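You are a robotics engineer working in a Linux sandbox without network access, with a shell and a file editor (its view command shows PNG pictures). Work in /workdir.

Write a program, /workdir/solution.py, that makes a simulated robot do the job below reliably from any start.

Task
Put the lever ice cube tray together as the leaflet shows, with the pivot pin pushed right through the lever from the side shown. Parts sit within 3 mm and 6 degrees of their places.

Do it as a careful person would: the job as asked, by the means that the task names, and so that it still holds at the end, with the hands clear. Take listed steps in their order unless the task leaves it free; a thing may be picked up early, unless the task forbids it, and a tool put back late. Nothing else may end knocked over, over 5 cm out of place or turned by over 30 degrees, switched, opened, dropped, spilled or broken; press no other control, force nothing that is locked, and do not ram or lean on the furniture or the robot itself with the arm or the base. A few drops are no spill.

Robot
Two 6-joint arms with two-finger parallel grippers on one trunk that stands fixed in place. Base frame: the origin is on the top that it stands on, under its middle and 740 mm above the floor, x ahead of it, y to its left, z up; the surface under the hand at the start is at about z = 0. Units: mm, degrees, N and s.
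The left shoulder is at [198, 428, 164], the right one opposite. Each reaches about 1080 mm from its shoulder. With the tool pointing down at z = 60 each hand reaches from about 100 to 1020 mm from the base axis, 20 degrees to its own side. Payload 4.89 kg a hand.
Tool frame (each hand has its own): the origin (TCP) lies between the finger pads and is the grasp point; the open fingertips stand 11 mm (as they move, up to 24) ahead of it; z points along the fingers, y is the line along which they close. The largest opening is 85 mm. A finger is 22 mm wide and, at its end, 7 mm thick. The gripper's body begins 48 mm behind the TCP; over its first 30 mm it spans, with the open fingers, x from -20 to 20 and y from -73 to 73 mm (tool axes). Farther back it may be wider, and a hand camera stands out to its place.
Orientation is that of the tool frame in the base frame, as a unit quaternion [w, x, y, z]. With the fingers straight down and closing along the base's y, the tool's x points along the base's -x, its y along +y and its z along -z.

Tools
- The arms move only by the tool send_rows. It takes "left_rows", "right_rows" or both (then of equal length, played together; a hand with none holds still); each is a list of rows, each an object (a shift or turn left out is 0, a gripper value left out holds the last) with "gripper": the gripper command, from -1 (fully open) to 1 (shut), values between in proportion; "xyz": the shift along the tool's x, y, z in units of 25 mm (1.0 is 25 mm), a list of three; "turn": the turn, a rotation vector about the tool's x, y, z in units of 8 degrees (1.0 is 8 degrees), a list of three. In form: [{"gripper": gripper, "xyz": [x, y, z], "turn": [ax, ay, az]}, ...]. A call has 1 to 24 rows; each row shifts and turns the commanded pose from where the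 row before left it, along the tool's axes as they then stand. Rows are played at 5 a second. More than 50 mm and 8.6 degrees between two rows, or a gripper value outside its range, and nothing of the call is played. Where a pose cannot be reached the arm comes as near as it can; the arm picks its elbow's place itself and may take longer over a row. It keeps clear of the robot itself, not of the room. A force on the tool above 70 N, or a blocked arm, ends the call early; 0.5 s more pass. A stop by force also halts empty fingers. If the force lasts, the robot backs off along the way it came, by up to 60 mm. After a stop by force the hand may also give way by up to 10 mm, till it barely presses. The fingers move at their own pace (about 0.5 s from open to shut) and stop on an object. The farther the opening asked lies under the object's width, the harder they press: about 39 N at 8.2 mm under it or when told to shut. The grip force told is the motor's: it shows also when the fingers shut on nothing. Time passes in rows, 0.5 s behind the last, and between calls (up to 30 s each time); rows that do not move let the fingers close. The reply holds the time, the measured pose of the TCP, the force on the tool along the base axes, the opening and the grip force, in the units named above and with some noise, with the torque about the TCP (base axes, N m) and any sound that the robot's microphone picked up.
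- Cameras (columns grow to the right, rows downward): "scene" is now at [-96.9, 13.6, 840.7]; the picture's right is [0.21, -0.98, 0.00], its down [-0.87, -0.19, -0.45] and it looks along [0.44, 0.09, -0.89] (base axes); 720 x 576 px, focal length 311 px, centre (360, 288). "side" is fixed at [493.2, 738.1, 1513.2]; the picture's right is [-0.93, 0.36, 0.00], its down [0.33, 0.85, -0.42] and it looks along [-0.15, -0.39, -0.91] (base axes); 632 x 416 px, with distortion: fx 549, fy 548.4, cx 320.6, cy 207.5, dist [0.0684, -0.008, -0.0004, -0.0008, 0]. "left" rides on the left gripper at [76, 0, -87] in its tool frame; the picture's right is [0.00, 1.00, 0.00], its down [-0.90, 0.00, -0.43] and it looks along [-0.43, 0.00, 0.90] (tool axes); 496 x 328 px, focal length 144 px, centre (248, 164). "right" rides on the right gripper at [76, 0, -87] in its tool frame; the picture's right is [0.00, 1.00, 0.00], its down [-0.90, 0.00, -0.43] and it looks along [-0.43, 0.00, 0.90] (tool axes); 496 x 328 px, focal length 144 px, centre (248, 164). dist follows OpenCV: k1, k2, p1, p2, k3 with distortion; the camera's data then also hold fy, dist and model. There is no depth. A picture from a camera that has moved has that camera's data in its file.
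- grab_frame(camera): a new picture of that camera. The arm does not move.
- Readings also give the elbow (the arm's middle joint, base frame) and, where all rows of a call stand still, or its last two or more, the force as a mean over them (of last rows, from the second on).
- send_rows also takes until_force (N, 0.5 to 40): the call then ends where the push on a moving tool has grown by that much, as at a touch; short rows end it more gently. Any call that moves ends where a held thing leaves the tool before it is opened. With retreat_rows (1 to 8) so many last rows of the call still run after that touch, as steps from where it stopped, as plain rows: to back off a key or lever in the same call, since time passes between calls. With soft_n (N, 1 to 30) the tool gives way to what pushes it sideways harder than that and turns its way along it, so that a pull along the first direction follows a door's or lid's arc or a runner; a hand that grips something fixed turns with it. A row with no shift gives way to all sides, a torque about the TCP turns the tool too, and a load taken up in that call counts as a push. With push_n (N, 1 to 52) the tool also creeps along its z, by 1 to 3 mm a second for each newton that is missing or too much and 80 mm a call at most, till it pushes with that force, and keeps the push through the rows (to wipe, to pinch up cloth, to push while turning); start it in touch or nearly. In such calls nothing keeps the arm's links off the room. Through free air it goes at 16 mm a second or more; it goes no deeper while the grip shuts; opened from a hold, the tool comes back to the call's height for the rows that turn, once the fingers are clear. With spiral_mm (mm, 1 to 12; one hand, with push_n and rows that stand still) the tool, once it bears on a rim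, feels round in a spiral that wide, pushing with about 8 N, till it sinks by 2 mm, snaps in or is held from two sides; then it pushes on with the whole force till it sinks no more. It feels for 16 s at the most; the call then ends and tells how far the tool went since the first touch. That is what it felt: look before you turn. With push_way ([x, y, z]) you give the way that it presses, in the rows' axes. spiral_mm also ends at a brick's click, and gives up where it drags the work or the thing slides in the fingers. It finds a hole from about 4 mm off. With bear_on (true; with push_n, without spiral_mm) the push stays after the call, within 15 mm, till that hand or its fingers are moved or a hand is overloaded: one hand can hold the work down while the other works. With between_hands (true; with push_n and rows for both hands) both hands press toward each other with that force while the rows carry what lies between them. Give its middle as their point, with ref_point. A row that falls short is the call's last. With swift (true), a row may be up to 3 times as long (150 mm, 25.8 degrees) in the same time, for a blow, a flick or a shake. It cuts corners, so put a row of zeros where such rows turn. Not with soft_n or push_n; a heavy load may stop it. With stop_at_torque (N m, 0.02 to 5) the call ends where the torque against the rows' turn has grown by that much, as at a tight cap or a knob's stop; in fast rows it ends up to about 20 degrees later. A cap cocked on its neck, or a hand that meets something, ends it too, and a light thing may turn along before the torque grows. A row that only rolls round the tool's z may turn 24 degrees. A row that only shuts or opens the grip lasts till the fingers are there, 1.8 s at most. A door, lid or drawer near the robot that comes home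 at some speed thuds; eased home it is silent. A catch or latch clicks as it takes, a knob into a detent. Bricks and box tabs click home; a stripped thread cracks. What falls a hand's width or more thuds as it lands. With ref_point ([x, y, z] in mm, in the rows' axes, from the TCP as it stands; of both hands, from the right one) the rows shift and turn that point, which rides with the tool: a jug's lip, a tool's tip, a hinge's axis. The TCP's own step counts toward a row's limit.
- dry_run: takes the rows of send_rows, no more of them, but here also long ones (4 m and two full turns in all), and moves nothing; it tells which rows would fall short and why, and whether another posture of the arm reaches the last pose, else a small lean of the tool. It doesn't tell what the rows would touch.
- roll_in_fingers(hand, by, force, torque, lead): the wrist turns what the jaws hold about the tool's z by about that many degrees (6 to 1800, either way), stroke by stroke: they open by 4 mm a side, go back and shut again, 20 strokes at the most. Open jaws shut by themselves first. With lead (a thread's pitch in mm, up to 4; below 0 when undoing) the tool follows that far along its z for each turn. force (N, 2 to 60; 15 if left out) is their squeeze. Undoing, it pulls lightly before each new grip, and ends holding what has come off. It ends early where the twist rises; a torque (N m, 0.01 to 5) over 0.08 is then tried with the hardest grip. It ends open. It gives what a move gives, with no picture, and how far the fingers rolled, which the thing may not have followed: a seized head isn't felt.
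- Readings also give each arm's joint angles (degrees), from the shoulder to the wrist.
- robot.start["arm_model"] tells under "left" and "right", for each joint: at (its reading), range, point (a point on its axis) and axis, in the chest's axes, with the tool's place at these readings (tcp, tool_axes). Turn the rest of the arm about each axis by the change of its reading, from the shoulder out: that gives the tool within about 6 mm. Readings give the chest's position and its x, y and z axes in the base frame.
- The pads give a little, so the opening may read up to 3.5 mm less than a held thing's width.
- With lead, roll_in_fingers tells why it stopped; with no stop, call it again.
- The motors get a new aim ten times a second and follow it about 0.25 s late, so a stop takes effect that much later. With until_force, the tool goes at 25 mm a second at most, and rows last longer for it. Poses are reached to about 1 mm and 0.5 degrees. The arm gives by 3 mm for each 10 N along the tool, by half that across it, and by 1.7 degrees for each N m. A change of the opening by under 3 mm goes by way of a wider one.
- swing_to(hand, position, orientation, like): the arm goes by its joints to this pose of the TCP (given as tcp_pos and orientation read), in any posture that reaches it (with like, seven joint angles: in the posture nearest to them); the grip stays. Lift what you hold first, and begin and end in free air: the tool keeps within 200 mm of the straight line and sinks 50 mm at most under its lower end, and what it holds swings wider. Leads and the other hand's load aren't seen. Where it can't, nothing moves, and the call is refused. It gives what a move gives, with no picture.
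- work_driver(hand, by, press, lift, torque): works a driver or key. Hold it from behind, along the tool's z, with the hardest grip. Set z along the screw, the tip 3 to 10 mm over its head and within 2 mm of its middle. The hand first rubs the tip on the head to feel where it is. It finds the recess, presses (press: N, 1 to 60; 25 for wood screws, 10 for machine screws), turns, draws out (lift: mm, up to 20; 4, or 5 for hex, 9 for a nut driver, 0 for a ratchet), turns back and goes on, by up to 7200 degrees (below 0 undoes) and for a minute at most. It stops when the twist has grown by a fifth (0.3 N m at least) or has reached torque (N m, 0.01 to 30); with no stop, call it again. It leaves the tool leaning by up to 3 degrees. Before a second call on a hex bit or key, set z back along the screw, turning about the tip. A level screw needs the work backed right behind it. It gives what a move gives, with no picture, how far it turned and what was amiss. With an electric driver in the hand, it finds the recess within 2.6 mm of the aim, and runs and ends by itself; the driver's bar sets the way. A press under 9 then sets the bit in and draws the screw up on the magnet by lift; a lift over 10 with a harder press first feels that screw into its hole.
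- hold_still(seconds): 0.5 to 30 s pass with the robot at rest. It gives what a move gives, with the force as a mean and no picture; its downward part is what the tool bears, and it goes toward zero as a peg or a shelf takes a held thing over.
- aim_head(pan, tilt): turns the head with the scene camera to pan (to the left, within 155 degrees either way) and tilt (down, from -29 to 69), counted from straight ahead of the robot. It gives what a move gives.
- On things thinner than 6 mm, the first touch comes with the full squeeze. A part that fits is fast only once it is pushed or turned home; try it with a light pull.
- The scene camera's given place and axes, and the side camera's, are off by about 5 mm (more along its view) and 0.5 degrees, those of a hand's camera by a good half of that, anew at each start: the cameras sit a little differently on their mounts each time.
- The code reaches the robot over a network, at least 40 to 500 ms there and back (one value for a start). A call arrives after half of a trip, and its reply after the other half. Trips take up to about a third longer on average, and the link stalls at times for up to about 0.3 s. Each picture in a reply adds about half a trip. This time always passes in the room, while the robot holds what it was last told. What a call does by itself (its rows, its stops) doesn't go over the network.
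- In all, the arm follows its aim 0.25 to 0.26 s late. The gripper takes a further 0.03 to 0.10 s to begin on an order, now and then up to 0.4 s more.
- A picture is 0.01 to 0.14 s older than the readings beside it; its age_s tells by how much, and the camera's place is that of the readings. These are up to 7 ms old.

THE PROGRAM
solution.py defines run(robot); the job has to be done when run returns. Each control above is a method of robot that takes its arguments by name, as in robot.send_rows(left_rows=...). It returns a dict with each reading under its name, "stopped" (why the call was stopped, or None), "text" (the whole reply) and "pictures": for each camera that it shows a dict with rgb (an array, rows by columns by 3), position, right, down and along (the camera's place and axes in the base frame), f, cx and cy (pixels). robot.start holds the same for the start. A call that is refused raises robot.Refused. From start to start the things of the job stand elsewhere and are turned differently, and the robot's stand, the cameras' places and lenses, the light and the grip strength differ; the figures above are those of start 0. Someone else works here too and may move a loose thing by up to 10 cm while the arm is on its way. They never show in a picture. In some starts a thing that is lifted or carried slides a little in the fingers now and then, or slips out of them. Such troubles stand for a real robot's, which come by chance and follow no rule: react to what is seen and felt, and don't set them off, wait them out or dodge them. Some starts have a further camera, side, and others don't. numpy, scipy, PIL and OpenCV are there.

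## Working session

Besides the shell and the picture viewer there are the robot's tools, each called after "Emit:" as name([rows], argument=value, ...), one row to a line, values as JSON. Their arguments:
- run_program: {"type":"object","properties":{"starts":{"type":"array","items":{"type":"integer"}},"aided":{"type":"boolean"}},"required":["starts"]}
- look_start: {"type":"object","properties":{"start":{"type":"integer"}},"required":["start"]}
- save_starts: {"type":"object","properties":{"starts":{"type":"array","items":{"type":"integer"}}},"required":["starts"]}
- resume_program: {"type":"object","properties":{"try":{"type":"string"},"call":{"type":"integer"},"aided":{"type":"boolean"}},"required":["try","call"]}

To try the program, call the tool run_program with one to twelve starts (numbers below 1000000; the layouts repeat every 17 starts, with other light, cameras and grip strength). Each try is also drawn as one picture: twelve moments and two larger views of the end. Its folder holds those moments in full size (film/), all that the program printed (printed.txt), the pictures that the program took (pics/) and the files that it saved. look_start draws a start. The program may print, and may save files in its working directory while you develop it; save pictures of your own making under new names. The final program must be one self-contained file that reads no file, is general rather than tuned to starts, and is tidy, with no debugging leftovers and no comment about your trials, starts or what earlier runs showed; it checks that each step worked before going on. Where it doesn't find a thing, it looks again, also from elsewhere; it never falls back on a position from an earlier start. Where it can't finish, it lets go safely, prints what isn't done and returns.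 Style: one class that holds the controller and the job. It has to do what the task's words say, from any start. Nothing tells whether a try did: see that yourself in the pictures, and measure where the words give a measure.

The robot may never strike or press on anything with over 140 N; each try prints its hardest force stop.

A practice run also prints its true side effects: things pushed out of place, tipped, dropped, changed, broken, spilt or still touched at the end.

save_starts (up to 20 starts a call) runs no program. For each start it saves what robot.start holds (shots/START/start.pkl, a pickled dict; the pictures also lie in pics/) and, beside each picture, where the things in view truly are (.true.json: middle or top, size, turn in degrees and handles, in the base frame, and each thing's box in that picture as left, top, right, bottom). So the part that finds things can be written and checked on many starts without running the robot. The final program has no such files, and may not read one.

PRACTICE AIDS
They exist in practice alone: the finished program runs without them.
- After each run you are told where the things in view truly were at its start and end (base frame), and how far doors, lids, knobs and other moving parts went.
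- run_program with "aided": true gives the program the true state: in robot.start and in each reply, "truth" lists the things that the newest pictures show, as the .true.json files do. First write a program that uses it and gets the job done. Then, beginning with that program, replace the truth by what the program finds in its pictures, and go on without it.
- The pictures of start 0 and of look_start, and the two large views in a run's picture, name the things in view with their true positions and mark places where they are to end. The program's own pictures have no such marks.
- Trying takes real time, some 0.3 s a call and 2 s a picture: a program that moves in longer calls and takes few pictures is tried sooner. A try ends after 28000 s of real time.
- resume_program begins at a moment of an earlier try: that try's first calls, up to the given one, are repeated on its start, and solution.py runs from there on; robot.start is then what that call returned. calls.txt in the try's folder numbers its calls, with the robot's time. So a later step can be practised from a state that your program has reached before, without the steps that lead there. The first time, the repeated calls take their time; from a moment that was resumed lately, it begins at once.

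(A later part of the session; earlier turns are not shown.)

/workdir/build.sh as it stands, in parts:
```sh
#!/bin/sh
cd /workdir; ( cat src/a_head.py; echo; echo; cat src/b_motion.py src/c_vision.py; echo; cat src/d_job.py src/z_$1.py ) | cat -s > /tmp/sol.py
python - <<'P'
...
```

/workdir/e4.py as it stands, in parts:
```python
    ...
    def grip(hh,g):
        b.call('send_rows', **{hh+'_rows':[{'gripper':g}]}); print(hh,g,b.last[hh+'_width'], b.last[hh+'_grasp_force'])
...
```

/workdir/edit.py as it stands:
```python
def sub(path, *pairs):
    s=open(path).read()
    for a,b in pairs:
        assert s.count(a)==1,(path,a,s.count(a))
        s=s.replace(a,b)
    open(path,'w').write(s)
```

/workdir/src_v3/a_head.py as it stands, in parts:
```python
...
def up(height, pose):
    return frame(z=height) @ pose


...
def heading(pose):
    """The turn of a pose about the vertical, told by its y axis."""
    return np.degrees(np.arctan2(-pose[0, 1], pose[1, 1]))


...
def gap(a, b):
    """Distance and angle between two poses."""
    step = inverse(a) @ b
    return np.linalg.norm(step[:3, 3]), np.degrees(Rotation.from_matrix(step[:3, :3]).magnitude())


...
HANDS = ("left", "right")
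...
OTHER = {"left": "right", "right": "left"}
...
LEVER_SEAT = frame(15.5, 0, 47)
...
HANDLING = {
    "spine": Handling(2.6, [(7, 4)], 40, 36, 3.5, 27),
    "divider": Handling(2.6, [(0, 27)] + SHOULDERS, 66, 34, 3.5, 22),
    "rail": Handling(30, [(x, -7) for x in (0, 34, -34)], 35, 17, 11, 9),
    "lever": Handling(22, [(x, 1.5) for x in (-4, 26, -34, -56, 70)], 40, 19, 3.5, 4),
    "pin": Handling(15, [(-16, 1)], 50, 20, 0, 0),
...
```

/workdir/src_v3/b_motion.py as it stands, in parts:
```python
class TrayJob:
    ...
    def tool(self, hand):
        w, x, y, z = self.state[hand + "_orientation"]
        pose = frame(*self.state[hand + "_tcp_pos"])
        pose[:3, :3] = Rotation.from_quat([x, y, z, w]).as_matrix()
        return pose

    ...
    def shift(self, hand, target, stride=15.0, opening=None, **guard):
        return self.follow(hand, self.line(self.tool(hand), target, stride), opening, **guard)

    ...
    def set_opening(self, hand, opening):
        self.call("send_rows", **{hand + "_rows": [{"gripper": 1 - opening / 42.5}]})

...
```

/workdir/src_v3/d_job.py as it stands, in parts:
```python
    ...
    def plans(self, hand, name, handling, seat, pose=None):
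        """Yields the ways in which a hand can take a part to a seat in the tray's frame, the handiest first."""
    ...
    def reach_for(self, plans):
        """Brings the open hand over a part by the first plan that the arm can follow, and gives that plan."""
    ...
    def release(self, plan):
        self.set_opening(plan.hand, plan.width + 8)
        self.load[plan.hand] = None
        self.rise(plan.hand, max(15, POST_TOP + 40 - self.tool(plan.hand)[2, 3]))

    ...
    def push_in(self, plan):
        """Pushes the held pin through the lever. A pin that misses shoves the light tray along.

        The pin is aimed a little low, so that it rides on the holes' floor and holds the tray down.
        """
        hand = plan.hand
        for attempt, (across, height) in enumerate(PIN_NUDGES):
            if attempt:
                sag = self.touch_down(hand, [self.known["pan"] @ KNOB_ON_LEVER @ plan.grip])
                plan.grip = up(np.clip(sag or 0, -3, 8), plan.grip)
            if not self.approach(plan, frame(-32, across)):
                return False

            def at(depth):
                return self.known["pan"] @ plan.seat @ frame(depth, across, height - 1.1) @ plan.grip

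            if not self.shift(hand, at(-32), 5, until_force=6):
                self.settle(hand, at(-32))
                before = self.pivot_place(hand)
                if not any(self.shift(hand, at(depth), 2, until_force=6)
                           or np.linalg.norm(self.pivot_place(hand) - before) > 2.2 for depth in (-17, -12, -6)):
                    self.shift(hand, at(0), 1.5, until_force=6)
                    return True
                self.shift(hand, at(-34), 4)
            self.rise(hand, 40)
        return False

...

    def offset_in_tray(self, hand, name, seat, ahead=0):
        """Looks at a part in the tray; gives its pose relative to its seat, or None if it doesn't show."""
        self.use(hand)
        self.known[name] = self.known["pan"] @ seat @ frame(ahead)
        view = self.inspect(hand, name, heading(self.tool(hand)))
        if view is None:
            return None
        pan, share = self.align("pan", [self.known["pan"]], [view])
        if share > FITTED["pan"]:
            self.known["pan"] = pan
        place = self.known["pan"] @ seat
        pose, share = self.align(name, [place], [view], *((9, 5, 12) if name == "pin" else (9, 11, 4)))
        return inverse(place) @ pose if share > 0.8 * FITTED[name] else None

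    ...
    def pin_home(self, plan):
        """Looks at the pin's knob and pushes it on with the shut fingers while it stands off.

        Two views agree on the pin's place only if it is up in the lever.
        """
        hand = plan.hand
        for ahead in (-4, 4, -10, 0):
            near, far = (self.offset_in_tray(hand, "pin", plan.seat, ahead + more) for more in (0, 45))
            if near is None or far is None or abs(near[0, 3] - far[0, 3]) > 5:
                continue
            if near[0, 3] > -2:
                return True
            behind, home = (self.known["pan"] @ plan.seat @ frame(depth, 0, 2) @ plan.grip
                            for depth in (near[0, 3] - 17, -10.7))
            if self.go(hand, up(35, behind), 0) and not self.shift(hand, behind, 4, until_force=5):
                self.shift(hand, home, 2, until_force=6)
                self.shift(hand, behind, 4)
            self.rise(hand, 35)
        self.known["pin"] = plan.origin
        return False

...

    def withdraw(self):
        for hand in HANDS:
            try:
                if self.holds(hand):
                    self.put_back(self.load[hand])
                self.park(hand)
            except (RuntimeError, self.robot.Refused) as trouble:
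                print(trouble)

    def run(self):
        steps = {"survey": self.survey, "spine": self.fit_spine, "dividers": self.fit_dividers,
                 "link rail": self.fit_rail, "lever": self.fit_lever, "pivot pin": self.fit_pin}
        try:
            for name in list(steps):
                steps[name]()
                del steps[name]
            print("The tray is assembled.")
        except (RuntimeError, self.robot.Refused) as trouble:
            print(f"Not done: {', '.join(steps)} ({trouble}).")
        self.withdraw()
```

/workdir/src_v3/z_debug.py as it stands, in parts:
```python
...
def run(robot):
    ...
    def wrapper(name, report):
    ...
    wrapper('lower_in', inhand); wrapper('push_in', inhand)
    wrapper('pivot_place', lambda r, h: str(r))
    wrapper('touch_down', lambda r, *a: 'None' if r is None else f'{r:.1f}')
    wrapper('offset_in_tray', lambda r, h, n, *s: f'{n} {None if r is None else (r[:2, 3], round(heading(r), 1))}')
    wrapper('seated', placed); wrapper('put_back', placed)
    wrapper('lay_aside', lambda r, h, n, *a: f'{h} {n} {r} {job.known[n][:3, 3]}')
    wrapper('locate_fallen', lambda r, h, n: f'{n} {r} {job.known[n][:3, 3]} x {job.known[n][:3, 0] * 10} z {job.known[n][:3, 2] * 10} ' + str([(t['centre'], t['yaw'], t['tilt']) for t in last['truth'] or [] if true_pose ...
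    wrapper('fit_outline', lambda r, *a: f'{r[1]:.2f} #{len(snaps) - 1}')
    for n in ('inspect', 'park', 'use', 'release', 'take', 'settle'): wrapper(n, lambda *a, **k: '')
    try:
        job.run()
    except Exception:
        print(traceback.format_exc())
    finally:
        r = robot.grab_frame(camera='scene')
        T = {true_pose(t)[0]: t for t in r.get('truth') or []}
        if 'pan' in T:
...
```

```bash
cd /workdir; ls runs/031_start130; cat > chk.py <<'P'
import numpy as np
D={
130:((194,-127,-72),(193,-127,108),[(168,-46),(178,-78),(189,-110),(199,-143),(210,-175),(221,-207)],(193,-126,-72),(188,-112,108),(165,-23,107)),
131:((223,3,-89),(224,3,-89),[(225,-82),(225,-48),(224,-14),(223,20),(222,54),(222,88)],(223,3,-88),(223,-13,-88),(222,-105,-90)),
132:((252,-11,60),(251,-11,-120),[(209,-84),(226,-55),(243,-25),(259,4),(276,34),(293,64)],(251,-10,-119),(243,-24,-119),(195,-103,-119)),
133:((249,17,-99),(250,17,-99),[(235,-67),(241,-33),(246,0),(251,34),(257,67),(262,101)],(249,18,-99),(244,2,-97),(228,-88,-100)),
134:((195,62,8),(195,63,8),[(279,75),(246,70),(212,65),(179,60),(145,55),(112,50)],(195,63,8),(211,66,9),(303,75,8)),
135:((280,-62,-169),(279,-62,11),[(363,-45),(329,-52),(296,-59),(263,-66),(229,-72),(196,-79)],(278,-62,12),(294,-58,12),(385,-45,11)),
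136:((278,109,66),(279,109,-114),[(244,31),(258,62),(272,94),(285,125),(299,156),(312,187)],(278,109,-114),(270,95,-112),(231,12,-115)),
137:((232,39,-49),(231,39,131),[(175,104),(198,78),(221,52),(243,27),(265,1),(288,-25)],(231,39,-49),(221,51,132),(163,123,130)),
138:((218,-10,6),(218,-10,6),[(302,-1),(268,-5),(235,-8),(201,-12),(167,-16),(133,-19)],(217,-10,6),(233,-9,7),(325,-3,6)),
139:((376,-15,-169),(375,-14,11),[(459,2),(426,-5),(392,-12),(359,-18),(326,-24),(292,-31)],(375,-15,12),(390,-12,12),(481,3,11)),
140:((245,-34,108),(245,-33,-72),[(271,-115),(261,-82),(250,-50),(239,-18),(229,15),(218,47)],(244,-33,-72),(251,-48,-72),(276,-137,-72)),
141:((203,-99,29),(203,-98,29),[(277,-57),(247,-74),(218,-90),(188,-107),(158,-123),(128,-140)],(202,-98,30),(217,-92,31),(299,-49,29)),
}
np.set_printoptions(precision=1,suppress=True)
for k,(pan,sp,dv,ra,le,pi) in D.items():
    dv=np.array(dv,float); u=np.linalg.svd(dv-dv.mean(0))[2][0]
    a=np.radians(sp[2]); u*=np.sign(u@[np.cos(a),np.sin(a)]); R=np.array([u,[-u[1],u[0]]])
    f=lambda p:R@(np.array(p[:2],float)-pan[:2])
    d=np.array([f(p) for p in dv]); d[:,0]-=[85,51,17,-17,-51,-85]
    print(k,'spine',f(sp),'div max',np.abs(d).max().round(1),'rail',f(ra),'lever',f(le)-[15.5,0],le[2]-sp[2],'pin',f(pi)-[107.5,0],pi[2]-sp[2])
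P
python3 chk.py; grep -il "drop\|thud" runs/031_*/calls.txt; head -5 runs/031_start130/calls.txt
```

```text
calls.txt
film
film.png
pics
printed.txt
solution.py
130 spine [0.3 1. ] div max 0.7 rail [1.3 0.6] lever [0.6 1. ] 0 pin [ 0.4 -4.9] -1
131 spine [0. 1.] div max 0.9 rail [0. 0.] lever [ 0.5 -0.3] 1 pin [ 0.5 -3.3] -1
132 spine [ 0.5 -0.9] div max 1.5 rail [-0.4 -1.4] lever [ 0.2 -1.4] 1 pin [ 0.6 -4.3] 1
133 spine [-0.2  1. ] div max 0.7 rail [-1.  -0.2] lever [ 0.1 -2.6] 2 pin [-0.5 -4.1] -1
134 spine [0.1 1. ] div max 1.1 rail [0.1 1. ] lever [0.9 1.6] 1 pin [ 1.2 -3.1] 0
135 spine [-1.   0.2] div max 1.0 rail [-2.   0.4] lever [-1.   1.1] 1 pin [-1.2 -4.2] 0
136 spine [-0.4  0.9] div max 0.9 rail [0. 0.] lever [ 0.5 -1.7] 2 pin [ 0.2 -4.4] -1
137 spine [0.7 0.8] div max 1.5 rail [0.7 0.8] lever [0.8 0.4] 1 pin [ 1.2 -3.4] -1
138 spine [0. 0.] div max 0.8 rail [-1.   0.1] lever [-0.5 -0.6] 1 pin [-0.4 -4.5] 0
139 spine [-0.8  1.2] div max 0.8 rail [-1.   0.2] lever [-1.2  0.3] 1 pin [-1.  -2.5] 0
140 spine [-1.   0.3] div max 0.7 rail [-1.3 -0.6] lever [-0.3  1.3] 0 pin [ 0.  -2.7] 0
141 spine [0.5 0.9] div max 0.9 rail [-0.4  1.4] lever [ 0.1 -0.7] 2 pin [ 0.7 -2.9] 0
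1 1.2 s send_rows
2 3.0 s send_rows
3 3.2 s dry_run
4 7.8 s send_rows
5 8.0 s dry_run
```

View /workdir/runs/031_start140/film.png

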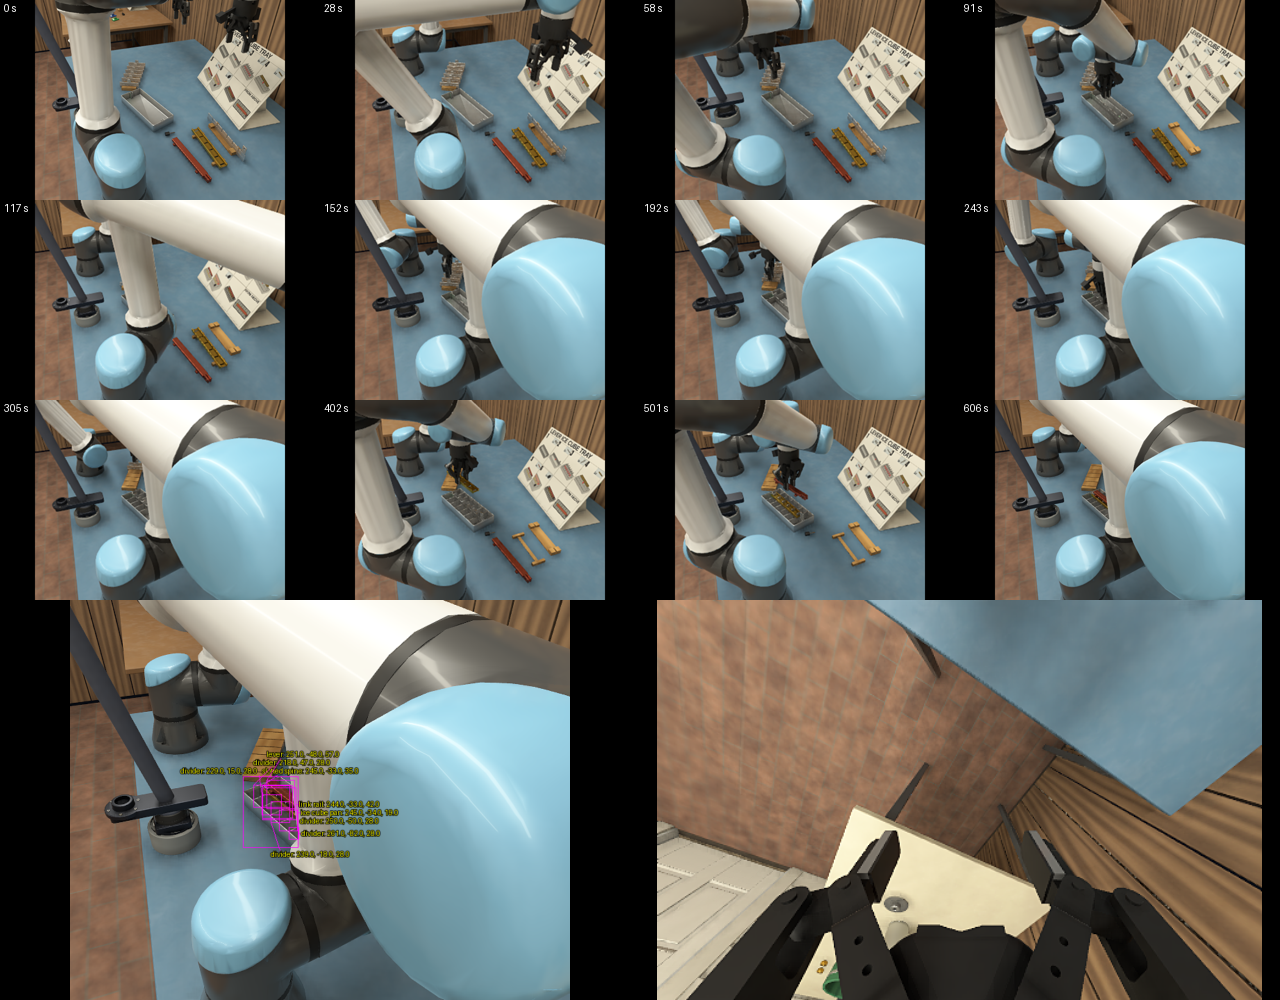

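```bash
cd /workdir; grep -h END runs/0{19,22,23,30}_*/log.txt | cut -c1-260; python3 - <<'P'
import glob,cv2,numpy as np
tiles=[]
for k in range(130,142):
    fs=sorted(glob.glob(f'runs/031_start{k}/pics/*.png')+glob.glob(f'runs/031_start{k}/pics/*.jpg'))
    im=cv2.imread(fs[-2]); print(k,len(fs),fs[-2],im.shape)
    im=cv2.resize(im[20:260,70:430],(480,320),interpolation=cv2.INTER_CUBIC); cv2.putText(im,str(k),(5,20),0,.7,(0,255,255),2); tiles.append(im)
cv2.imwrite('v/a.png',np.vstack([np.hstack(tiles[i:i+3]) for i in range(0,12,3)]))
P
```

```text
 621  END [('spine', [0.0, 0.0, 16.0], 0, 1), ('rail', [-0.5, -1.3, 23.0], 1, 0), ('lever', [16.1, 0.6, 38.0], 0, 0), ('pin', [107.7, -3.5, 39.0], -1, 96)]
 618  END [('spine', [0.0, 0.0, 16.0], 0, 0), ('rail', [-0.7, 0.7, 23.0], 0, 0), ('lever', [16.3, 0.3, 38.0], 0, 0), ('pin', [107.9, -3.3, 39.0], 0, 95)]
 589  END [('spine', [0.1, 1.0, 16.0], 0, 1), ('rail', [-0.9, 1.1, 23.0], 0, 0), ('lever', [16.2, 1.5, 38.0], 0, 0), ('pin', [109.2, -3.3, 39.0], 0, 95)]
 870  END [('spine', [0.3, 0.9, 16.0], 0, 2), ('rail', [0.0, 0.0, 23.0], -1, 0), ('lever', [15.5, 1.9, 38.0], 0, 0), ('pin', [107.5, -2.5, 39.0], 0, 96)]
 475  END [('spine', [0.0, 0.0, 16.0], 0, 1), ('rail', [-0.3, -1.0, 23.0], 0, 0), ('lever', [16.2, -1.7, 38.0], 1, 0), ('pin', [108.6, -3.3, 39.0], 0, 95)]
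 622  END [('spine', [0.0, 0.0, 16.0], 0, 1), ('rail', [1.4, 0.4, 23.0], 0, 0), ('lever', [15.2, 0.8, 38.0], 0, 0), ('pin', [107.7, -3.3, 39.0], -1, 96)]
 549  END [('spine', [0.0, 0.0, 16.0], 0, 0), ('rail', [0.0, 0.0, 23.0], 0, 0), ('lever', [16.0, -0.2, 38.0], 1, 0), ('pin', [108.3, -3.6, 39.0], 1, 95)]
1626  END [('spine', [0.0, 0.0, 16.0], 0, 1), ('rail', [-1.0, -0.2, 23.0], 0, 0), ('lever', [15.5, -0.5, 38.0], 1, 0), ('pin', [107.6, -3.6, 39.0], -1, 96)]
 487  END [('spine', [-0.1, 1.0, 16.0], 0, 2), ('rail', [1.0, 0.1, 23.0], 0, 0), ('lever', [16.0, 0.9, 38.0], 0, 0), ('pin', [107.4, -3.7, 38.0], -1, 95)]
1299  END [('spine', [-1.0, 1.0, 16.0], 0, 2), ('rail', [-1.0, -1.0, 23.0], 0, 0), ('lever', [15.1, -6.9, 37.0], 0, 2), ('pin', [107.1, -10.0, 39.0], 0, 93)]
 610  END [('spine', [-0.9, 1.1, 16.0], 0, 1), ('rail', [0.0, 0.0, 23.0], 0, 0), ('lever', [15.3, 1.1, 38.0], 1, 0), ('pin', [107.4, -3.6, 39.0], 0, 95)]
 576  END [('spine', [0.0, 0.0, 16.0], 0, 0), ('rail', [-0.3, -1.0, 23.0], 0, 0), ('lever', [15.5, -0.8, 38.0], 0, 0), ('pin', [107.9, -4.2, 39.0], -1, 96)]
 674  END [('spine', [0.0, 0.0, 16.0], 0, 2), ('rail', [0.0, 0.0, 23.0], 0, 0), ('lever', [16.3, -0.2, 38.0], 1, 0), ('pin', [108.1, -5.3, 38.0], -1, 96)]
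 659  END [('spine', [-0.3, 1.0, 16.0], 0, 2), ('rail', [0.0, 0.0, 23.0], 0, 0), ('lever', [15.2, 1.6, 38.0], 0, 0), ('pin', [107.1, -4.1, 38.0], -1, 95)]
 621  END [('spine', [0.0, 1.0, 16.0], 0, 2), ('rail', [-1.0, -1.0, 23.0], 1, 0), ('lever', [15.0, -1.0, 38.0], 2, 0), ('pin', [107.0, -3.3, 39.0], 0, 95)]
 583  END [('spine', [-0.5, 0.9, 16.0], 0, 2), ('rail', [0.0, 0.0, 23.0], 0, 0), ('lever', [15.6, 1.0, 38.0], 0, 0), ('pin', [106.8, -2.3, 39.0], 0, 95)]
 574  END [('spine', [-0.1, 1.0, 16.0], 0, 1), ('rail', [-1.0, -0.1, 23.0], 0, 0), ('lever', [16.1, 0.3, 38.0], 0, 0), ('pin', [107.6, -3.4, 39.0], 0, 95)]
1218  END [('spine', [0.0, 0.0, 16.0], 0, 0), ('rail', [30.1, -195.4, -1.0], -85, 0), ('lever', [-180.8, -174.5, -9.0], 25, 0), ('pin', [189.1, 81.2, -12.0], -77, 90)]
 577  END [('spine', [0.2, 1.0, 16.0], 0, 2), ('rail', [0.2, 1.0, 23.0], 0, 0), ('lever', [15.3, 0.0, 38.0], 1, 0), ('pin', [107.3, -4.1, 39.0], -1, 95)]
 940  END [('spine', [0.0, 0.0, 16.0], 0, 1), ('rail', [0.9, 0.4, 23.0], 1, 0), ('lever', [15.6, -0.7, 38.0], 2, 0), ('pin', [108.2, -2.4, 39.0], 0, 95)]
 581  END [('spine', [0.0, 0.0, 16.0], 0, 1), ('rail', [-0.7, -0.8, 23.0], 0, 0), ('lever', [16.3, 0.5, 38.0], 1, 0), ('pin', [108.0, -3.5, 39.0], 0, 95)]
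 538  END [('spine', [0.1, 1.0, 16.0], 0, 1), ('rail', [0.0, 0.0, 23.0], -1, 0), ('lever', [16.1, 0.1, 38.0], 0, 0), ('pin', [107.4, -2.9, 39.0], -1, 95)]
 580  END [('spine', [0.0, 0.0, 16.0], 0, 1), ('rail', [-0.7, 1.3, 23.0], 0, 0), ('lever', [14.9, -2.6, 38.0], 2, 0), ('pin', [107.6, -4.5, 39.0], -1, 95)]
 679  END [('spine', [0.0, 0.0, 16.0], 0, 2), ('rail', [0.9, -0.5, 23.0], 0, 0), ('lever', [16.1, 0.3, 38.0], 0, 0), ('pin', [107.7, -5.3, 38.0], -1, 95)]
 577  END [('spine', [0.0, 0.0, 16.0], 0, 2), ('rail', [1.0, -0.2, 23.0], 0, 0), ('lever', [15.3, 0.6, 38.0], 0, 0), ('pin', [108.7, -4.0, 39.0], 1, 95)]
 588  END [('spine', [0.9, 0.4, 16.0], 0, 2), ('rail', [1.3, -0.5, 23.0], 0, 0), ('lever', [16.6, -0.1, 38.0], 1, 0), ('pin', [108.2, -3.4, 38.0], 0, 95)]
 548  END [('spine', [-0.1, 1.0, 16.0], 0, 1), ('rail', [-0.1, 1.0, 23.0], 0, 0), ('lever', [16.0, -0.0, 38.0], 1, 0), ('pin', [108.3, -2.4, 39.0], -1, 95)]
 537  END [('spine', [-1.2, 0.8, 16.0], 0, 2), ('rail', [-0.8, -1.2, 23.0], 0, 0), ('lever', [15.3, 0.3, 38.0], 0, 0), ('pin', [106.9, -1.9, 39.0], -1, 96)]
 558  END [('spine', [-0.0, 1.0, 16.0], 0, 1), ('rail', [-1.0, -0.0, 23.0], 0, 0), ('lever', [15.0, 0.7, 38.0], 1, 0), ('pin', [107.3, -4.0, 39.0], 0, 95)]
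 556  END [('spine', [0.0, 0.0, 16.0], 0, 1), ('rail', [0.9, 0.3, 23.0], 0, 0), ('lever', [16.1, -1.0, 38.0], 1, 0), ('pin', [107.8, -4.3, 39.0], -1, 95)]
 548  END [('spine', [0.1, 1.0, 16.0], 0, 1), ('rail', [0.0, 0.0, 23.0], 0, 0), ('lever', [16.0, -0.8, 38.0], 2, 0), ('pin', [108.3, -3.0, 39.0], 0, 95)]
1541  END [('spine', [0.0, 0.0, 16.0], 0, 0), ('rail', [1.0, -0.3, 23.0], 1, 0), ('lever', [-279.9, 100.2, -9.0], -11, 0), ('pin', [-77.4, -250.3, -12.0], -16, 90)]
 676  END [('spine', [0.9, 0.5, 16.0], 0, 1), ('rail', [0.0, 0.0, 23.0], 0, 0), ('lever', [16.6, -0.7, 38.0], 1, 0), ('pin', [107.8, -4.0, 39.0], -1, 95)]
 661  END [('spine', [0.0, 0.0, 16.0], 0, 1), ('rail', [0.0, 0.0, 23.0], 1, 0), ('lever', [16.3, 0.4, 38.0], 1, 0), ('pin', [107.9, -3.5, 39.0], 1, 95)]
 714  END [('spine', [0.0, 0.0, 16.0], 0, 1), ('rail', [0.0, 0.0, 23.0], 0, 0), ('lever', [16.3, 0.4, 38.0], 1, 0), ('pin', [107.4, -4.5, 39.0], 0, 95)]
 568  END [('spine', [0.1, 1.0, 16.0], 0, 2), ('rail', [-0.1, -1.0, 23.0], 0, 0), ('lever', [15.1, 0.6, 38.0], 1, 0), ('pin', [107.1, -3.9, 39.0], -1, 95)]
1063  END [('spine', [-0.9, 1.1, 16.0], 0, 2), ('rail', [-0.9, 1.1, 23.0], 0, 0), ('lever', [15.1, 0.3, 38.0], 1, 0), ('pin', [107.3, -3.4, 39.0], -1, 95)]
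 769  END [('spine', [1.3, 0.6, 16.0], 0, 2), ('rail', [1.3, 0.6, 23.0], 0, 0), ('lever', [16.8, -0.5, 38.0], 2, 0), ('pin', [109.1, -2.5, 39.0], 0, 95)]
2068  END [('spine', [1.0, 0.0, 16.0], 0, 0), ('rail', [0.0, -1.0, 23.0], 0, 0), ('lever', [16.0, 0.1, 38.0], 0, 0), ('pin', [19.0, 103.2, -12.0], -10, 90)]
1992  END [('spine', [0.0, 0.0, 16.0], 0, 0), ('rail', [-1.4, 0.4, 23.0], 0, 0), ('lever', [16.6, -0.8, 38.0], 0, 0), ('pin', [-27.6, 210.3, -12.0], 58, 90)]
2222  END [('spine', [1.1, -0.8, 16.0], 0, 1), ('rail', [0.1, -1.0, 23.0], 0, 0), ('lever', [16.5, -2.7, 38.0], 0, 0), ('pin', [-22.9, 138.2, -12.0], -4, 90)]
2518  END [('spine', [0.0, 0.0, 16.0], 0, 0), ('rail', [0.0, 0.0, 23.0], -1, 0), ('lever', [16.3, 0.4, 38.0], 0, 0), ('pin', [181.9, 80.4, -12.0], -74, 90)]
 246  END [('spine', [201.3, 336.5, 17.0], -3, 7), ('rail', [296.7, 132.6, -1.0], 17, 0), ('lever', [333.9, -2.8, -9.0], 70, 0), ('pin', [56.0, 204.4, -12.0], 7, 90)]
 531  END [('spine', [-1.0, 0.1, 16.0], 0, 0), ('rail', [0.0, 0.0, 23.0], 0, 0), ('lever', [-133.7, -184.6, -9.0], 25, 0), ('pin', [220.2, -38.0, -12.0], -79, 90)]
 810  END [('spine', [-0.8, 1.2, 16.0], 0, 1), ('rail', [-1.0, 0.2, 23.0], 0, 0), ('lever', [15.3, 0.1, 38.0], 1, 0), ('pin', [107.5, -2.6, 39.0], 0, 95)]
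 679  END [('spine', [-29.7, -21.9, 5.0], 7, 91), ('rail', [20.7, -244.2, -1.0], -84, 0), ('lever', [-183.5, -293.4, -9.0], 23, 0), ('pin', [100.6, -98.7, -12.0], -50, 90)]
 814  END [('spine', [-0.2, 1.0, 16.0], 0, 2), ('rail', [-0.2, 1.0, 23.0], 0, 0), ('lever', [16.0, 1.6, 38.0], 0, 0), ('pin', [107.6, -3.9, 39.0], 0, 95)]
 852  END [('spine', [-0.3, 0.9, 16.0], 0, 2), ('rail', [-0.3, 0.9, 23.0], 0, 0), ('lever', [15.8, 0.2, 38.0], 1, 0), ('pin', [106.9, -3.3, 39.0], 0, 95)]
130 47 runs/031_start130/pics/392_right.png (328, 496, 3)
131 52 runs/031_start131/pics/421_left.png (328, 496, 3)
132 48 runs/031_start132/pics/426_right.png (328, 496, 3)
133 52 runs/031_start133/pics/416_right.png (328, 496, 3)
134 55 runs/031_start134/pics/435_left.png (328, 496, 3)
135 52 runs/031_start135/pics/407_right.png (328, 496, 3)
136 51 runs/031_start136/pics/424_right.png (328, 496, 3)
137 46 runs/031_start137/pics/367_right.png (328, 496, 3)
138 48 runs/031_start138/pics/374_right.png (328, 496, 3)
139 47 runs/031_start139/pics/378_right.png (328, 496, 3)
140 56 runs/031_start140/pics/465_right.png (328, 496, 3)
141 47 runs/031_start141/pics/393_right.png (328, 496, 3)
```

View /workdir/v/a.png

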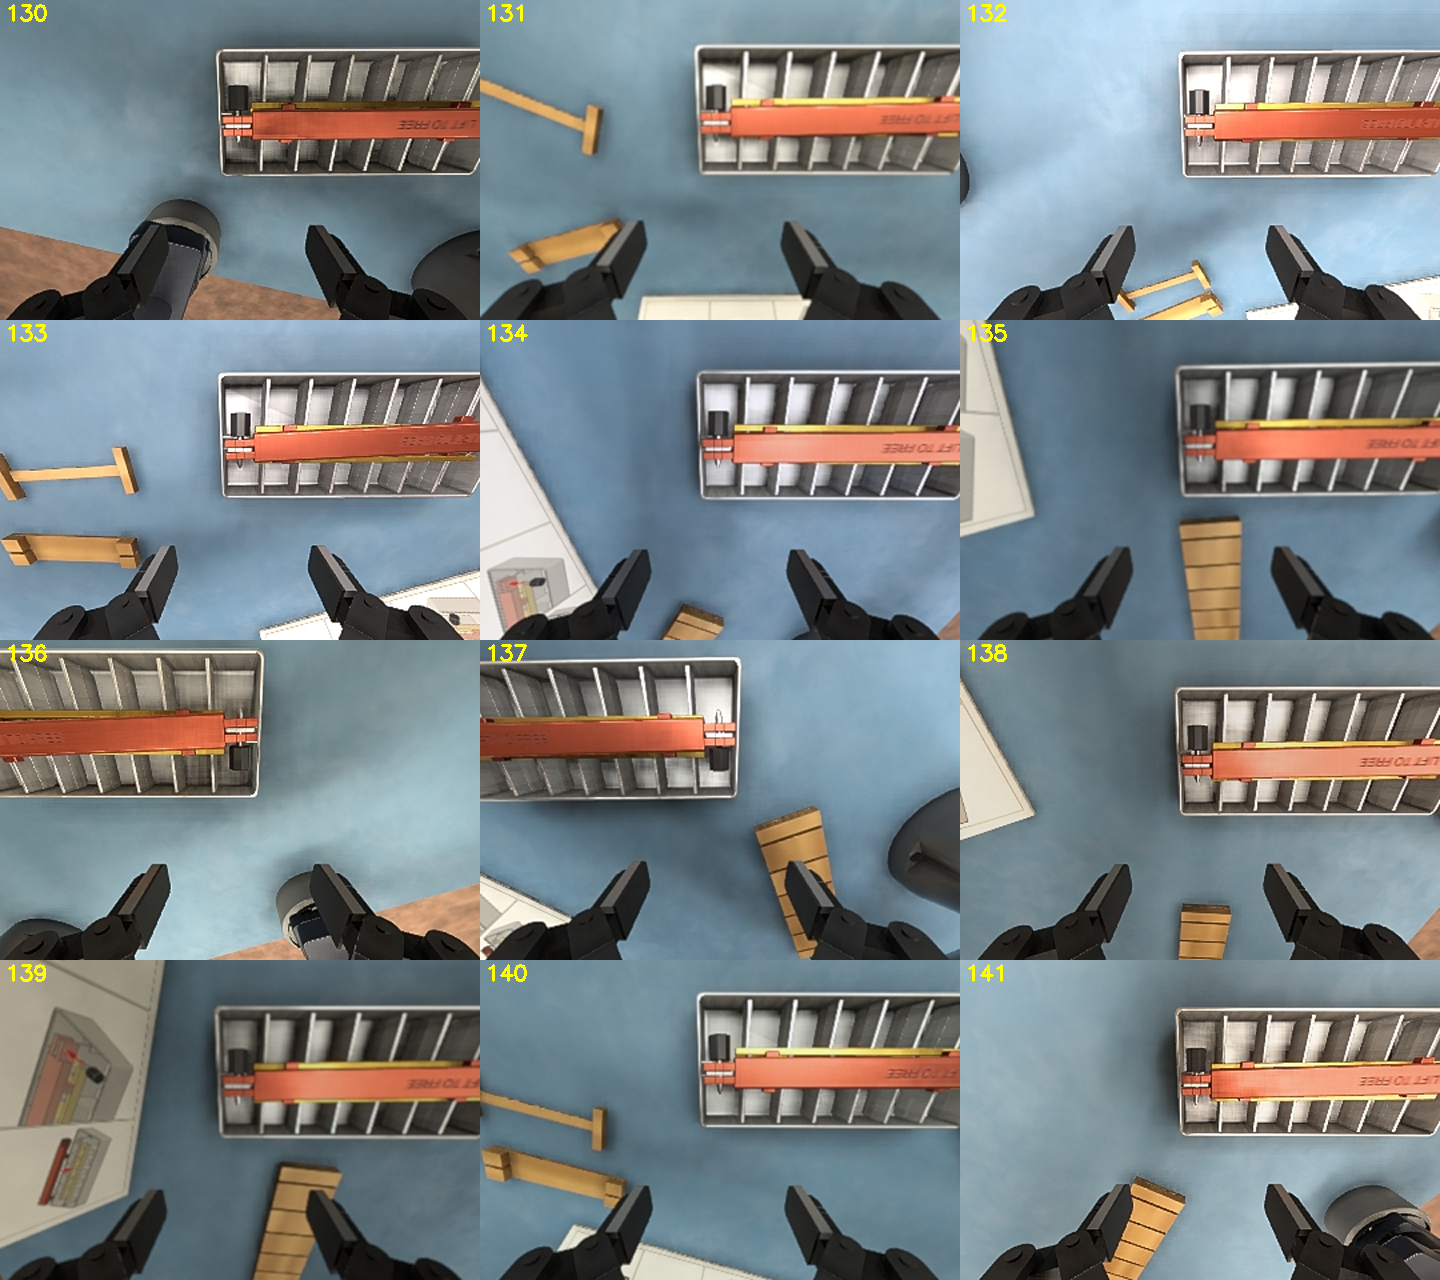

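```bash
cd /workdir; for r in runs/0{19,22,23}_*; do echo "$r | $(grep -B1 'offset_in_tray lever' $r/log.txt | tail -2 | sed 's/  */ /g' | cut -d' ' -f3- | tr '\n' ' ' | sed 's/offset_in_tray//; s/array//; s/np.float64//')"; done | cut -c1-170; echo; for r in runs/0{19,22,23}_*; do echo "$r | $(grep 'offset_in_tray pin' $r/log.txt | sed 's/.*pin//; s/array//; s/np.float64//; s/  */ /g' | tr '\n' ' ') $(grep END $r/log.txt | sed "s/.*('lever'//")"; done | cut -c1-220
```

```text
runs/019_start34 | 
runs/019_start35 | 
runs/019_start36 | 
runs/019_start37 | 
runs/019_start38 | 
runs/019_start39 | 
runs/019_start40 | 
runs/019_start41 | 
runs/019_start42 | 
runs/019_start43 | 
runs/019_start44 | 
runs/019_start45 | 
runs/022_start37 | align lever 0.71 err [ 0.4 0.2 -0. ] -0.1 tilt 0 #42  lever (([ 2.6, -0.5]), (-0.3)) 
runs/022_start43 | align lever 0.56 err [ 0.3 0.5 -0. ] 0.2 tilt 0 #55  lever (([-0.7, -0. ]), (0.1)) 
runs/022_start46 | align lever 0.69 err [-0.4 -1. -0. ] 0.5 tilt 0 #43  lever (([ 2.1, -0.7]), (0.3)) 
runs/022_start47 | align lever 0.74 err [0.6 0.3 0. ] -0.2 tilt 0 #36  lever (([-0.9, 1. ]), (-0.9)) 
runs/022_start48 | align lever 0.71 err [ 0. -0.7 -0. ] 0.7 tilt 0 #35  lever (([ 0.2, -0.3]), (0.1)) 
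runs/022_start49 | 
runs/022_start50 | align lever 0.69 err [ 0.3 -0.4 -0. ] 0.2 tilt 0 #36  lever (([ 1.4, -0.2]), (0.0)) 
runs/022_start51 | align lever 0.67 err [ 0.4 -1. 0. ] 0.3 tilt 0 #61  lever (([ 1.4, -0.9]), (0.2)) 
runs/022_start52 | align lever 0.71 err [0.5 0.1 0. ] -0.9 tilt 0 #35  lever (([0.3, 0.5]), (-0.6)) 
runs/022_start53 | align lever 0.74 err [-0.3 0.1 -0. ] -0.1 tilt 0 #36  lever (([0.7, 0.1]), (0.1)) 
runs/022_start55 | align lever 0.64 err [ 0.2 -0.5 -0. ] -0.4 tilt 0 #34  lever (([-2.3, -1.2]), (0.3)) 
runs/022_start56 | align lever 0.74 err [-0.5 -0.1 -0. ] -0.3 tilt 0 #39  lever (([1.1, 0.5]), (0.1)) 
runs/023_start49 | align lever 0.67 err [-0. -0.3 -0. ] -0.5 tilt 0 #36  lever (([-1.1, 1. ]), (-0.1)) 
runs/023_start51 | align lever 0.70 err [-0.2 -0.7 -0. ] 0.0 tilt 0 #34  lever (([-0.5, -0.6]), (-0.3)) 
runs/023_start57 | align lever 0.69 err [ 0.1 -0.3 0. ] -0.3 tilt 0 #38  lever (([-0.3, -0.6]), (0.3)) 
runs/023_start58 | align lever 0.70 err [ 0.5 0.5 -0. ] -0.5 tilt 0 #34  lever (([ 1.6, -0.3]), (0.0)) 
runs/023_start59 | align lever 0.72 err [-0.4 -0.3 -0. ] 0.4 tilt 0 #35  lever (([-0.3, 0.3]), (0.2)) 
runs/023_start60 | align lever 0.64 err [-0. 0.8 -0. ] -0.2 tilt 0 #34  lever (([ 0.5, -0.4]), (0.1)) 
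runs/023_start61 | align lever 0.66 err [-0.1 -0.6 -0. ] 0.4 tilt 0 #37  lever (([ 0.9, -0.2]), (0.1)) 
runs/023_start62 | 
runs/023_start64 | align lever 0.61 err [-0.6 -0.5 0. ] -0.2 tilt 0 #37  lever (([ 1. , -0.7]), (0.3)) 
runs/023_start66 | align lever 0.61 err [0. 0. 0.] -0.2 tilt 0 #34  lever (([ 1.5, -0.4]), (-0.1)) 
runs/023_start69 | align lever 0.62 err [ 0.3 -0.3 0. ] 0.0 tilt 0 #41  lever (([-1.4, -0.2]), (0.0)) 
runs/023_start70 | align lever 0.70 err [-0.5 -1.1 -0. ] -0.2 tilt 0 #34  lever (([ 0.7, -0.1]), (-0.0)) 

runs/019_start34 |  (([-0.8, 0.3]), (2.6))  (([-0.8, -2.5]), (4.2))  , [16.1, 0.6, 38.0], 0, 0), ('pin', [107.7, -3.5, 39.0], -1, 96)]
runs/019_start35 |  (([-1.2, 0.3]), (3.4))  (([-1.2, 4.3]), (4.3))  , [16.3, 0.3, 38.0], 0, 0), ('pin', [107.9, -3.3, 39.0], 0, 95)]
runs/019_start36 |  (([-0.8, 0.2]), (4.3))  (([-0.5, -1. ]), (0.5))  , [16.2, 1.5, 38.0], 0, 0), ('pin', [109.2, -3.3, 39.0], 0, 95)]
runs/019_start37 |  (([-7.1, 0.2]), (1.7))  (([-6.9, -0.4]), (-5.4))  (([-0.4, 0.6]), (4.3))  (([-0.4, -1.7]), (0.9))  , [15.5, 1.9, 38.0], 0, 0), ('pin', [107.5, -2.5, 39.0], 0, 96)]
runs/019_start38 |  (([-0.7, -0.1]), (6.8))  (([-0.2, -1.3]), (-0.8))  , [16.2, -1.7, 38.0], 1, 0), ('pin', [108.6, -3.3, 39.0], 0, 95)]
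runs/019_start39 |  (([-1.2, 0.8]), (4.9))  (([-1.1, 0.4]), (-3.7))  , [15.2, 0.8, 38.0], 0, 0), ('pin', [107.7, -3.3, 39.0], -1, 96)]
runs/019_start40 |  (([-0.4, 0.9]), (2.6))  (([-0.6, -0.4]), (-2.5))  , [16.0, -0.2, 38.0], 1, 0), ('pin', [108.3, -3.6, 39.0], 1, 95)]
runs/019_start41 |  (([ 0., -7.]), (5.0))  (([-0.3, -0.1]), (-2.7))  , [15.5, -0.5, 38.0], 1, 0), ('pin', [107.6, -3.6, 39.0], -1, 96)]
runs/019_start42 |  (([-1.3, 0.6]), (1.9))  (([-1.6, -0.1]), (-4.7))  , [16.0, 0.9, 38.0], 0, 0), ('pin', [107.4, -3.7, 38.0], -1, 95)]
runs/019_start43 |  (([-8. , 1.9]), (-1.6))  (([-7.1, 0.1]), (-4.2))  (([-7.4, 1.2]), (0.6))  (([ 7.4, -3.7]), (3.3))  , [15.1, -6.9, 37.0], 0, 2), ('pin', [107.1, -10.0, 39.0], 0, 93)]
runs/019_start44 |  (([-1.3, 1.5]), (5.2))  (([-0.8, 0.3]), (-2.3))  , [15.3, 1.1, 38.0], 1, 0), ('pin', [107.4, -3.6, 39.0], 0, 95)]
runs/019_start45 |  (([-0.8, 0.6]), (3.2))  (([-0.5, 0.9]), (-0.9))  , [15.5, -0.8, 38.0], 0, 0), ('pin', [107.9, -4.2, 39.0], -1, 96)]
runs/022_start37 |  (([-1.7, -0.5]), (0.0))  (([ 0.4, -0.3]), (-0.8))  , [16.3, -0.2, 38.0], 1, 0), ('pin', [108.1, -5.3, 38.0], -1, 96)]
runs/022_start43 |  (([-1.7, -0. ]), (-0.7))  (([0.1, 0.2]), (0.3))  , [15.2, 1.6, 38.0], 0, 0), ('pin', [107.1, -4.1, 38.0], -1, 95)]
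runs/022_start46 |  (([-1.2, 5.6]), (5.6))  (([0.5, 0.1]), (0.3))  , [15.0, -1.0, 38.0], 2, 0), ('pin', [107.0, -3.3, 39.0], 0, 95)]
runs/022_start47 |  (([-0.2, -0. ]), (-1.2))  (([0.6, 0.2]), (0.1))  , [15.6, 1.0, 38.0], 0, 0), ('pin', [106.8, -2.3, 39.0], 0, 95)]
runs/022_start48 |  (([-0.2, -5.1]), (0.2))  (([-2. , -0.5]), (0.1))  , [16.1, 0.3, 38.0], 0, 0), ('pin', [107.6, -3.4, 39.0], 0, 95)]
runs/022_start49 |  , [-180.8, -174.5, -9.0], 25, 0), ('pin', [189.1, 81.2, -12.0], -77, 90)]
runs/022_start50 |  (([-1.6, 0.3]), (-1.5))  (([-1.8, 0.2]), (-1.9))  , [15.3, 0.0, 38.0], 1, 0), ('pin', [107.3, -4.1, 39.0], -1, 95)]
runs/022_start51 |  (([ 0.2, -0.7]), (0.8))  (([ 0.4, -0.3]), (-0.6))  , [15.6, -0.7, 38.0], 2, 0), ('pin', [108.2, -2.4, 39.0], 0, 95)]
runs/022_start52 |  (([-1.7, 0.3]), (0.3))  (([-2.1, -0.2]), (-0.4))  , [16.3, 0.5, 38.0], 1, 0), ('pin', [108.0, -3.5, 39.0], 0, 95)]
runs/022_start53 |  (([ 0.1, -0.4]), (-0.6))  (([0.3, 0. ]), (-1.3))  , [16.1, 0.1, 38.0], 0, 0), ('pin', [107.4, -2.9, 39.0], -1, 95)]
runs/022_start55 |  (([-1.6, 0.6]), (0.7))  (([-2.3, 0.8]), (0.1))  , [14.9, -2.6, 38.0], 2, 0), ('pin', [107.6, -4.5, 39.0], -1, 95)]
runs/022_start56 |  (([-1.6, 0.2]), (0.1))  (([-2.2, 0.3]), (-0.5))  , [16.1, 0.3, 38.0], 0, 0), ('pin', [107.7, -5.3, 38.0], -1, 95)]
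runs/023_start49 |  (([-0.4, -1.6]), (4.4))  (([ 0.3, -1.5]), (4.7))  , [15.3, 0.6, 38.0], 0, 0), ('pin', [108.7, -4.0, 39.0], 1, 95)]
runs/023_start51 |  (([-1.4, 0.5]), (0.3))  (([-2.6, 0.3]), (0.4))  , [16.6, -0.1, 38.0], 1, 0), ('pin', [108.2, -3.4, 38.0], 0, 95)]
runs/023_start57 |  (([-0.6, -0.2]), (0.1))  (([ 0.4, -0.1]), (-0.6))  , [16.0, -0.0, 38.0], 1, 0), ('pin', [108.3, -2.4, 39.0], -1, 95)]
runs/023_start58 |  (([-2.3, 0.8]), (0.5))  (([-2.9, 0.7]), (0.3))  (([1.3, 0.3]), (1.2))  (([0.7, 0.4]), (0.6))  , [15.3, 0.3, 38.0], 0, 0), ('pin', [106.9, -1.9, 39.0], -1, 96)]
runs/023_start59 |  (([-0.7, -5. ]), (0.4))  None  (([-0.9, -0.5]), (0.6))  (([-2. , -0.3]), (0.5))  , [15.0, 0.7, 38.0], 1, 0), ('pin', [107.3, -4.0, 39.0], 0, 95)]
runs/023_start60 |  (([-1.5, 0. ]), (-1.5))  (([-0.7, -0.1]), (-0.3))  , [16.1, -1.0, 38.0], 1, 0), ('pin', [107.8, -4.3, 39.0], -1, 95)]
runs/023_start61 |  (([-0.9, 0.2]), (-0.5))  (([ 0.2, -0.3]), (-1.5))  , [16.0, -0.8, 38.0], 2, 0), ('pin', [108.3, -3.0, 39.0], 0, 95)]
runs/023_start62 |  , [-279.9, 100.2, -9.0], -11, 0), ('pin', [-77.4, -250.3, -12.0], -16, 90)]
runs/023_start64 |  (([-1.5, 0.7]), (-1.5))  (([-2.7, 0.3]), (-1.1))  , [16.6, -0.7, 38.0], 1, 0), ('pin', [107.8, -4.0, 39.0], -1, 95)]
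runs/023_start66 |  (([ 0.7, -0.2]), (1.0))  (([ 0.5, -0.1]), (-3.1))  , [16.3, 0.4, 38.0], 1, 0), ('pin', [107.9, -3.5, 39.0], 1, 95)]
runs/023_start69 |  (([-1.1, -0.4]), (1.4))  (([-1.2, 0.3]), (-2.2))  , [16.3, 0.4, 38.0], 1, 0), ('pin', [107.4, -4.5, 39.0], 0, 95)]
runs/023_start70 |  (([-2.4, 0.7]), (0.8))  (([-3.5, 0.8]), (1.8))  (([-0.9, 0.5]), (0.5))  (([-2. , 0.8]), (-0.1))  , [15.1, 0.6, 38.0], 1, 0), ('pin', [107.1, -3.9, 39.0], -1, 95)]
```

```bash
cd /workdir; tail -42 runs/023_start70/log.txt | cut -c1-200
```

```text
 475   pick right lever True grip [-7.8 -0.  26.8] x [ 1.  -0.   0.2] w 22.0
 480     search pan 0.58 err [45.8 -1.8  0. ] -0.3 tilt 0
 480     align pan 0.84 err [-0.4 -0.4  0. ] 0.0 tilt 0 #33
 483   approach True [-2.  -0.4]
 492  lower_in lever True off [ 2.2 -0.6 -0.1] F [0.8 0.2 1.2] w 22.0
 501   touch_down 0.1
 503    align pan 0.92 err [-0.6 -0.4  0. ] -0.2 tilt 0 #34
 503    align lever 0.70 err [-0.5 -1.1 -0. ] -0.2 tilt 0 #34
 503   offset_in_tray lever (array([ 0.7, -0.1]), np.float64(-0.0))
 503  seated lever True
 510    align pin 0.79 err [0.  0.5 0. ] -0.6 tilt 90 #35
 519   pick right pin True grip [-16.7   0.   24.2] x [-1.  0. -0.] w 14.6
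 523     align pan 0.90 err [-0.2 -0.3  0. ] -0.2 tilt 0 #36
 526   approach True [-32.   0.]
 530    INHAND pin [ 1.5  0.4 -0.4] tilt 89
 530    align pan 0.78 err [0.4 0.2 0. ] -0.0 tilt 0 #37
 530   pivot_place [327.4   0.5   0. ]
 532    align pan 0.81 err [0.2 0.3 0. ] -0.6 tilt 0 #38
 532   pivot_place [327.2   2.4   0. ]
 534    INHAND pin [1.5 0.  0. ] tilt 90
 534    align pan 0.79 err [ 0.6 -0.1  0. ] -0.7 tilt 0 #39
 534   pivot_place [327.7   1.9   0. ]
 536    INHAND pin [1.5 0.5 0.2] tilt 90
 536    align pan 0.77 err [0.8 0.  0. ] -0.7 tilt 0 #40
 536   pivot_place [327.9   2.1   0. ]
 539  push_in pin True off [0.2 0.2 1.1] F [ 1.3 -2.  -2.8] w 14.6
 543    align pan 0.78 err [-0.2  0.5  0. ] -0.7 tilt 0 #41
 543    align pin 0.67 err [ 0.1 -0.1  2.5] 0.2 tilt 95 #41
 543   offset_in_tray pin (array([-2.4,  0.7]), np.float64(0.8))
 545    align pan 0.82 err [-0.6  0.3  0. ] -0.7 tilt 0 #42
 545    align pin 0.72 err [-1.2  0.4  2.5] 1.1 tilt 95 #42
 545   offset_in_tray pin (array([-3.5,  0.8]), np.float64(1.8))
 557    align pan 0.93 err [-0.4  0.2  0. ] -0.7 tilt 0 #43
 557    align pin 0.65 err [0.1 0.  2.5] 0.8 tilt 95 #43
 557   offset_in_tray pin (array([-0.9,  0.5]), np.float64(0.5))
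 559    align pan 0.84 err [-0.6  0.7  0. ] -0.7 tilt 0 #44
 559    align pin 0.59 err [-0.3  0.5  2.5] 0.2 tilt 95 #44
 559   offset_in_tray pin (array([-2. ,  0.8]), np.float64(-0.1))
 559  seated pin True
The tray is assembled.
 568  END [('spine', [0.1, 1.0, 16.0], 0, 2), ('rail', [-0.1, -1.0, 23.0], 0, 0), ('lever', [15.1, 0.6, 38.0], 1, 0), ('pin', [107.1, -3.9, 39.0], -1, 95)]
 568  cpu 45.378602845
```

```bash
cd /workdir; python3 - <<'P'
from edit import sub
sub('src/d_job.py',
('''self.shift(hand, at(0), 1.5, until_force=6)''', '''self.shift(hand, at(1.5), 1.5, until_force=6)'''),
('''        for ahead in (-4, 4, -10, 0):
''', '''        for ahead, slack in ((-4, 1.0), (4, 1.5), (-10, 2.0), (0, 2.2)):
'''),
('''if near[0, 3] > -2:''', '''if near[0, 3] > -slack:'''),
('''(near[0, 3] - 17, -10.7))''', '''(near[0, 3] - 17, -9.7))'''),
('''    def withdraw(self):
''',
'''    def straighten_lever(self):
        """The pin's push may swing the lever aside; a pinch on the tray's middle line sets it straight."""
        hand = min(HANDS, key=lambda hand: gap(self.tool(hand), self.known["pan"])[0])
        for slack in (0.9, 1.4, 2.0, 2.6):
            offset = self.offset_in_tray(hand, "lever", LEVER_SEAT)
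            if offset is not None and max(abs(offset[1, 3]), abs(heading(offset))) < slack:
                return
            place = self.known["pan"] @ LEVER_SEAT
            plan = self.reach_for(self.plans(hand, "lever", HANDLING["lever"], LEVER_SEAT, place))
            if plan:
                self.shift(hand, up(3, place @ plan.grip), 5, until_force=8)
                self.set_opening(hand, 0)
                self.release(plan)
            else:
                hand = OTHER[hand]
        raise RuntimeError("the lever doesn't lie straight")

    def withdraw(self):
'''),
('''"link rail": self.fit_rail, "lever": self.fit_lever, "pivot pin": self.fit_pin}''',
'''"link rail": self.fit_rail, "lever": self.fit_lever, "pivot pin": self.fit_pin,
                 "straightening the lever": self.straighten_lever}'''),
)
sub('src/z_debug.py', ("    for n in ('inspect',", "    wrapper('reach_for', lambda r, p: 'None' if r is None else f'{r.hand} {r.name} {r.grip[:3, 3]} x {r.grip[:3, 0]}' if r.name == 'lever' else '')\n    for n in ('inspect',"))
P
awk 'length>120' src/{a_head,b_motion,c_vision,d_job}.py; grep -n "^DOUBTS\|^DROPS" src/z_debug.py; ./build.sh final; timeout 180 python3 mock.py 7 | tail -2; ./build.sh debug
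```

```text
3:DROPS = {}
4:DOUBTS = False
1436 solution.py
The tray is assembled.
7 sim 454 cpu 22 rspi@7 ldiv10@0 ldiv10@0 ldiv10@0 ldiv10@0 ldiv10@0 ldiv@21 rrai10@-34 rlev10@26 rpin@-16 {}
1577 solution.py
```

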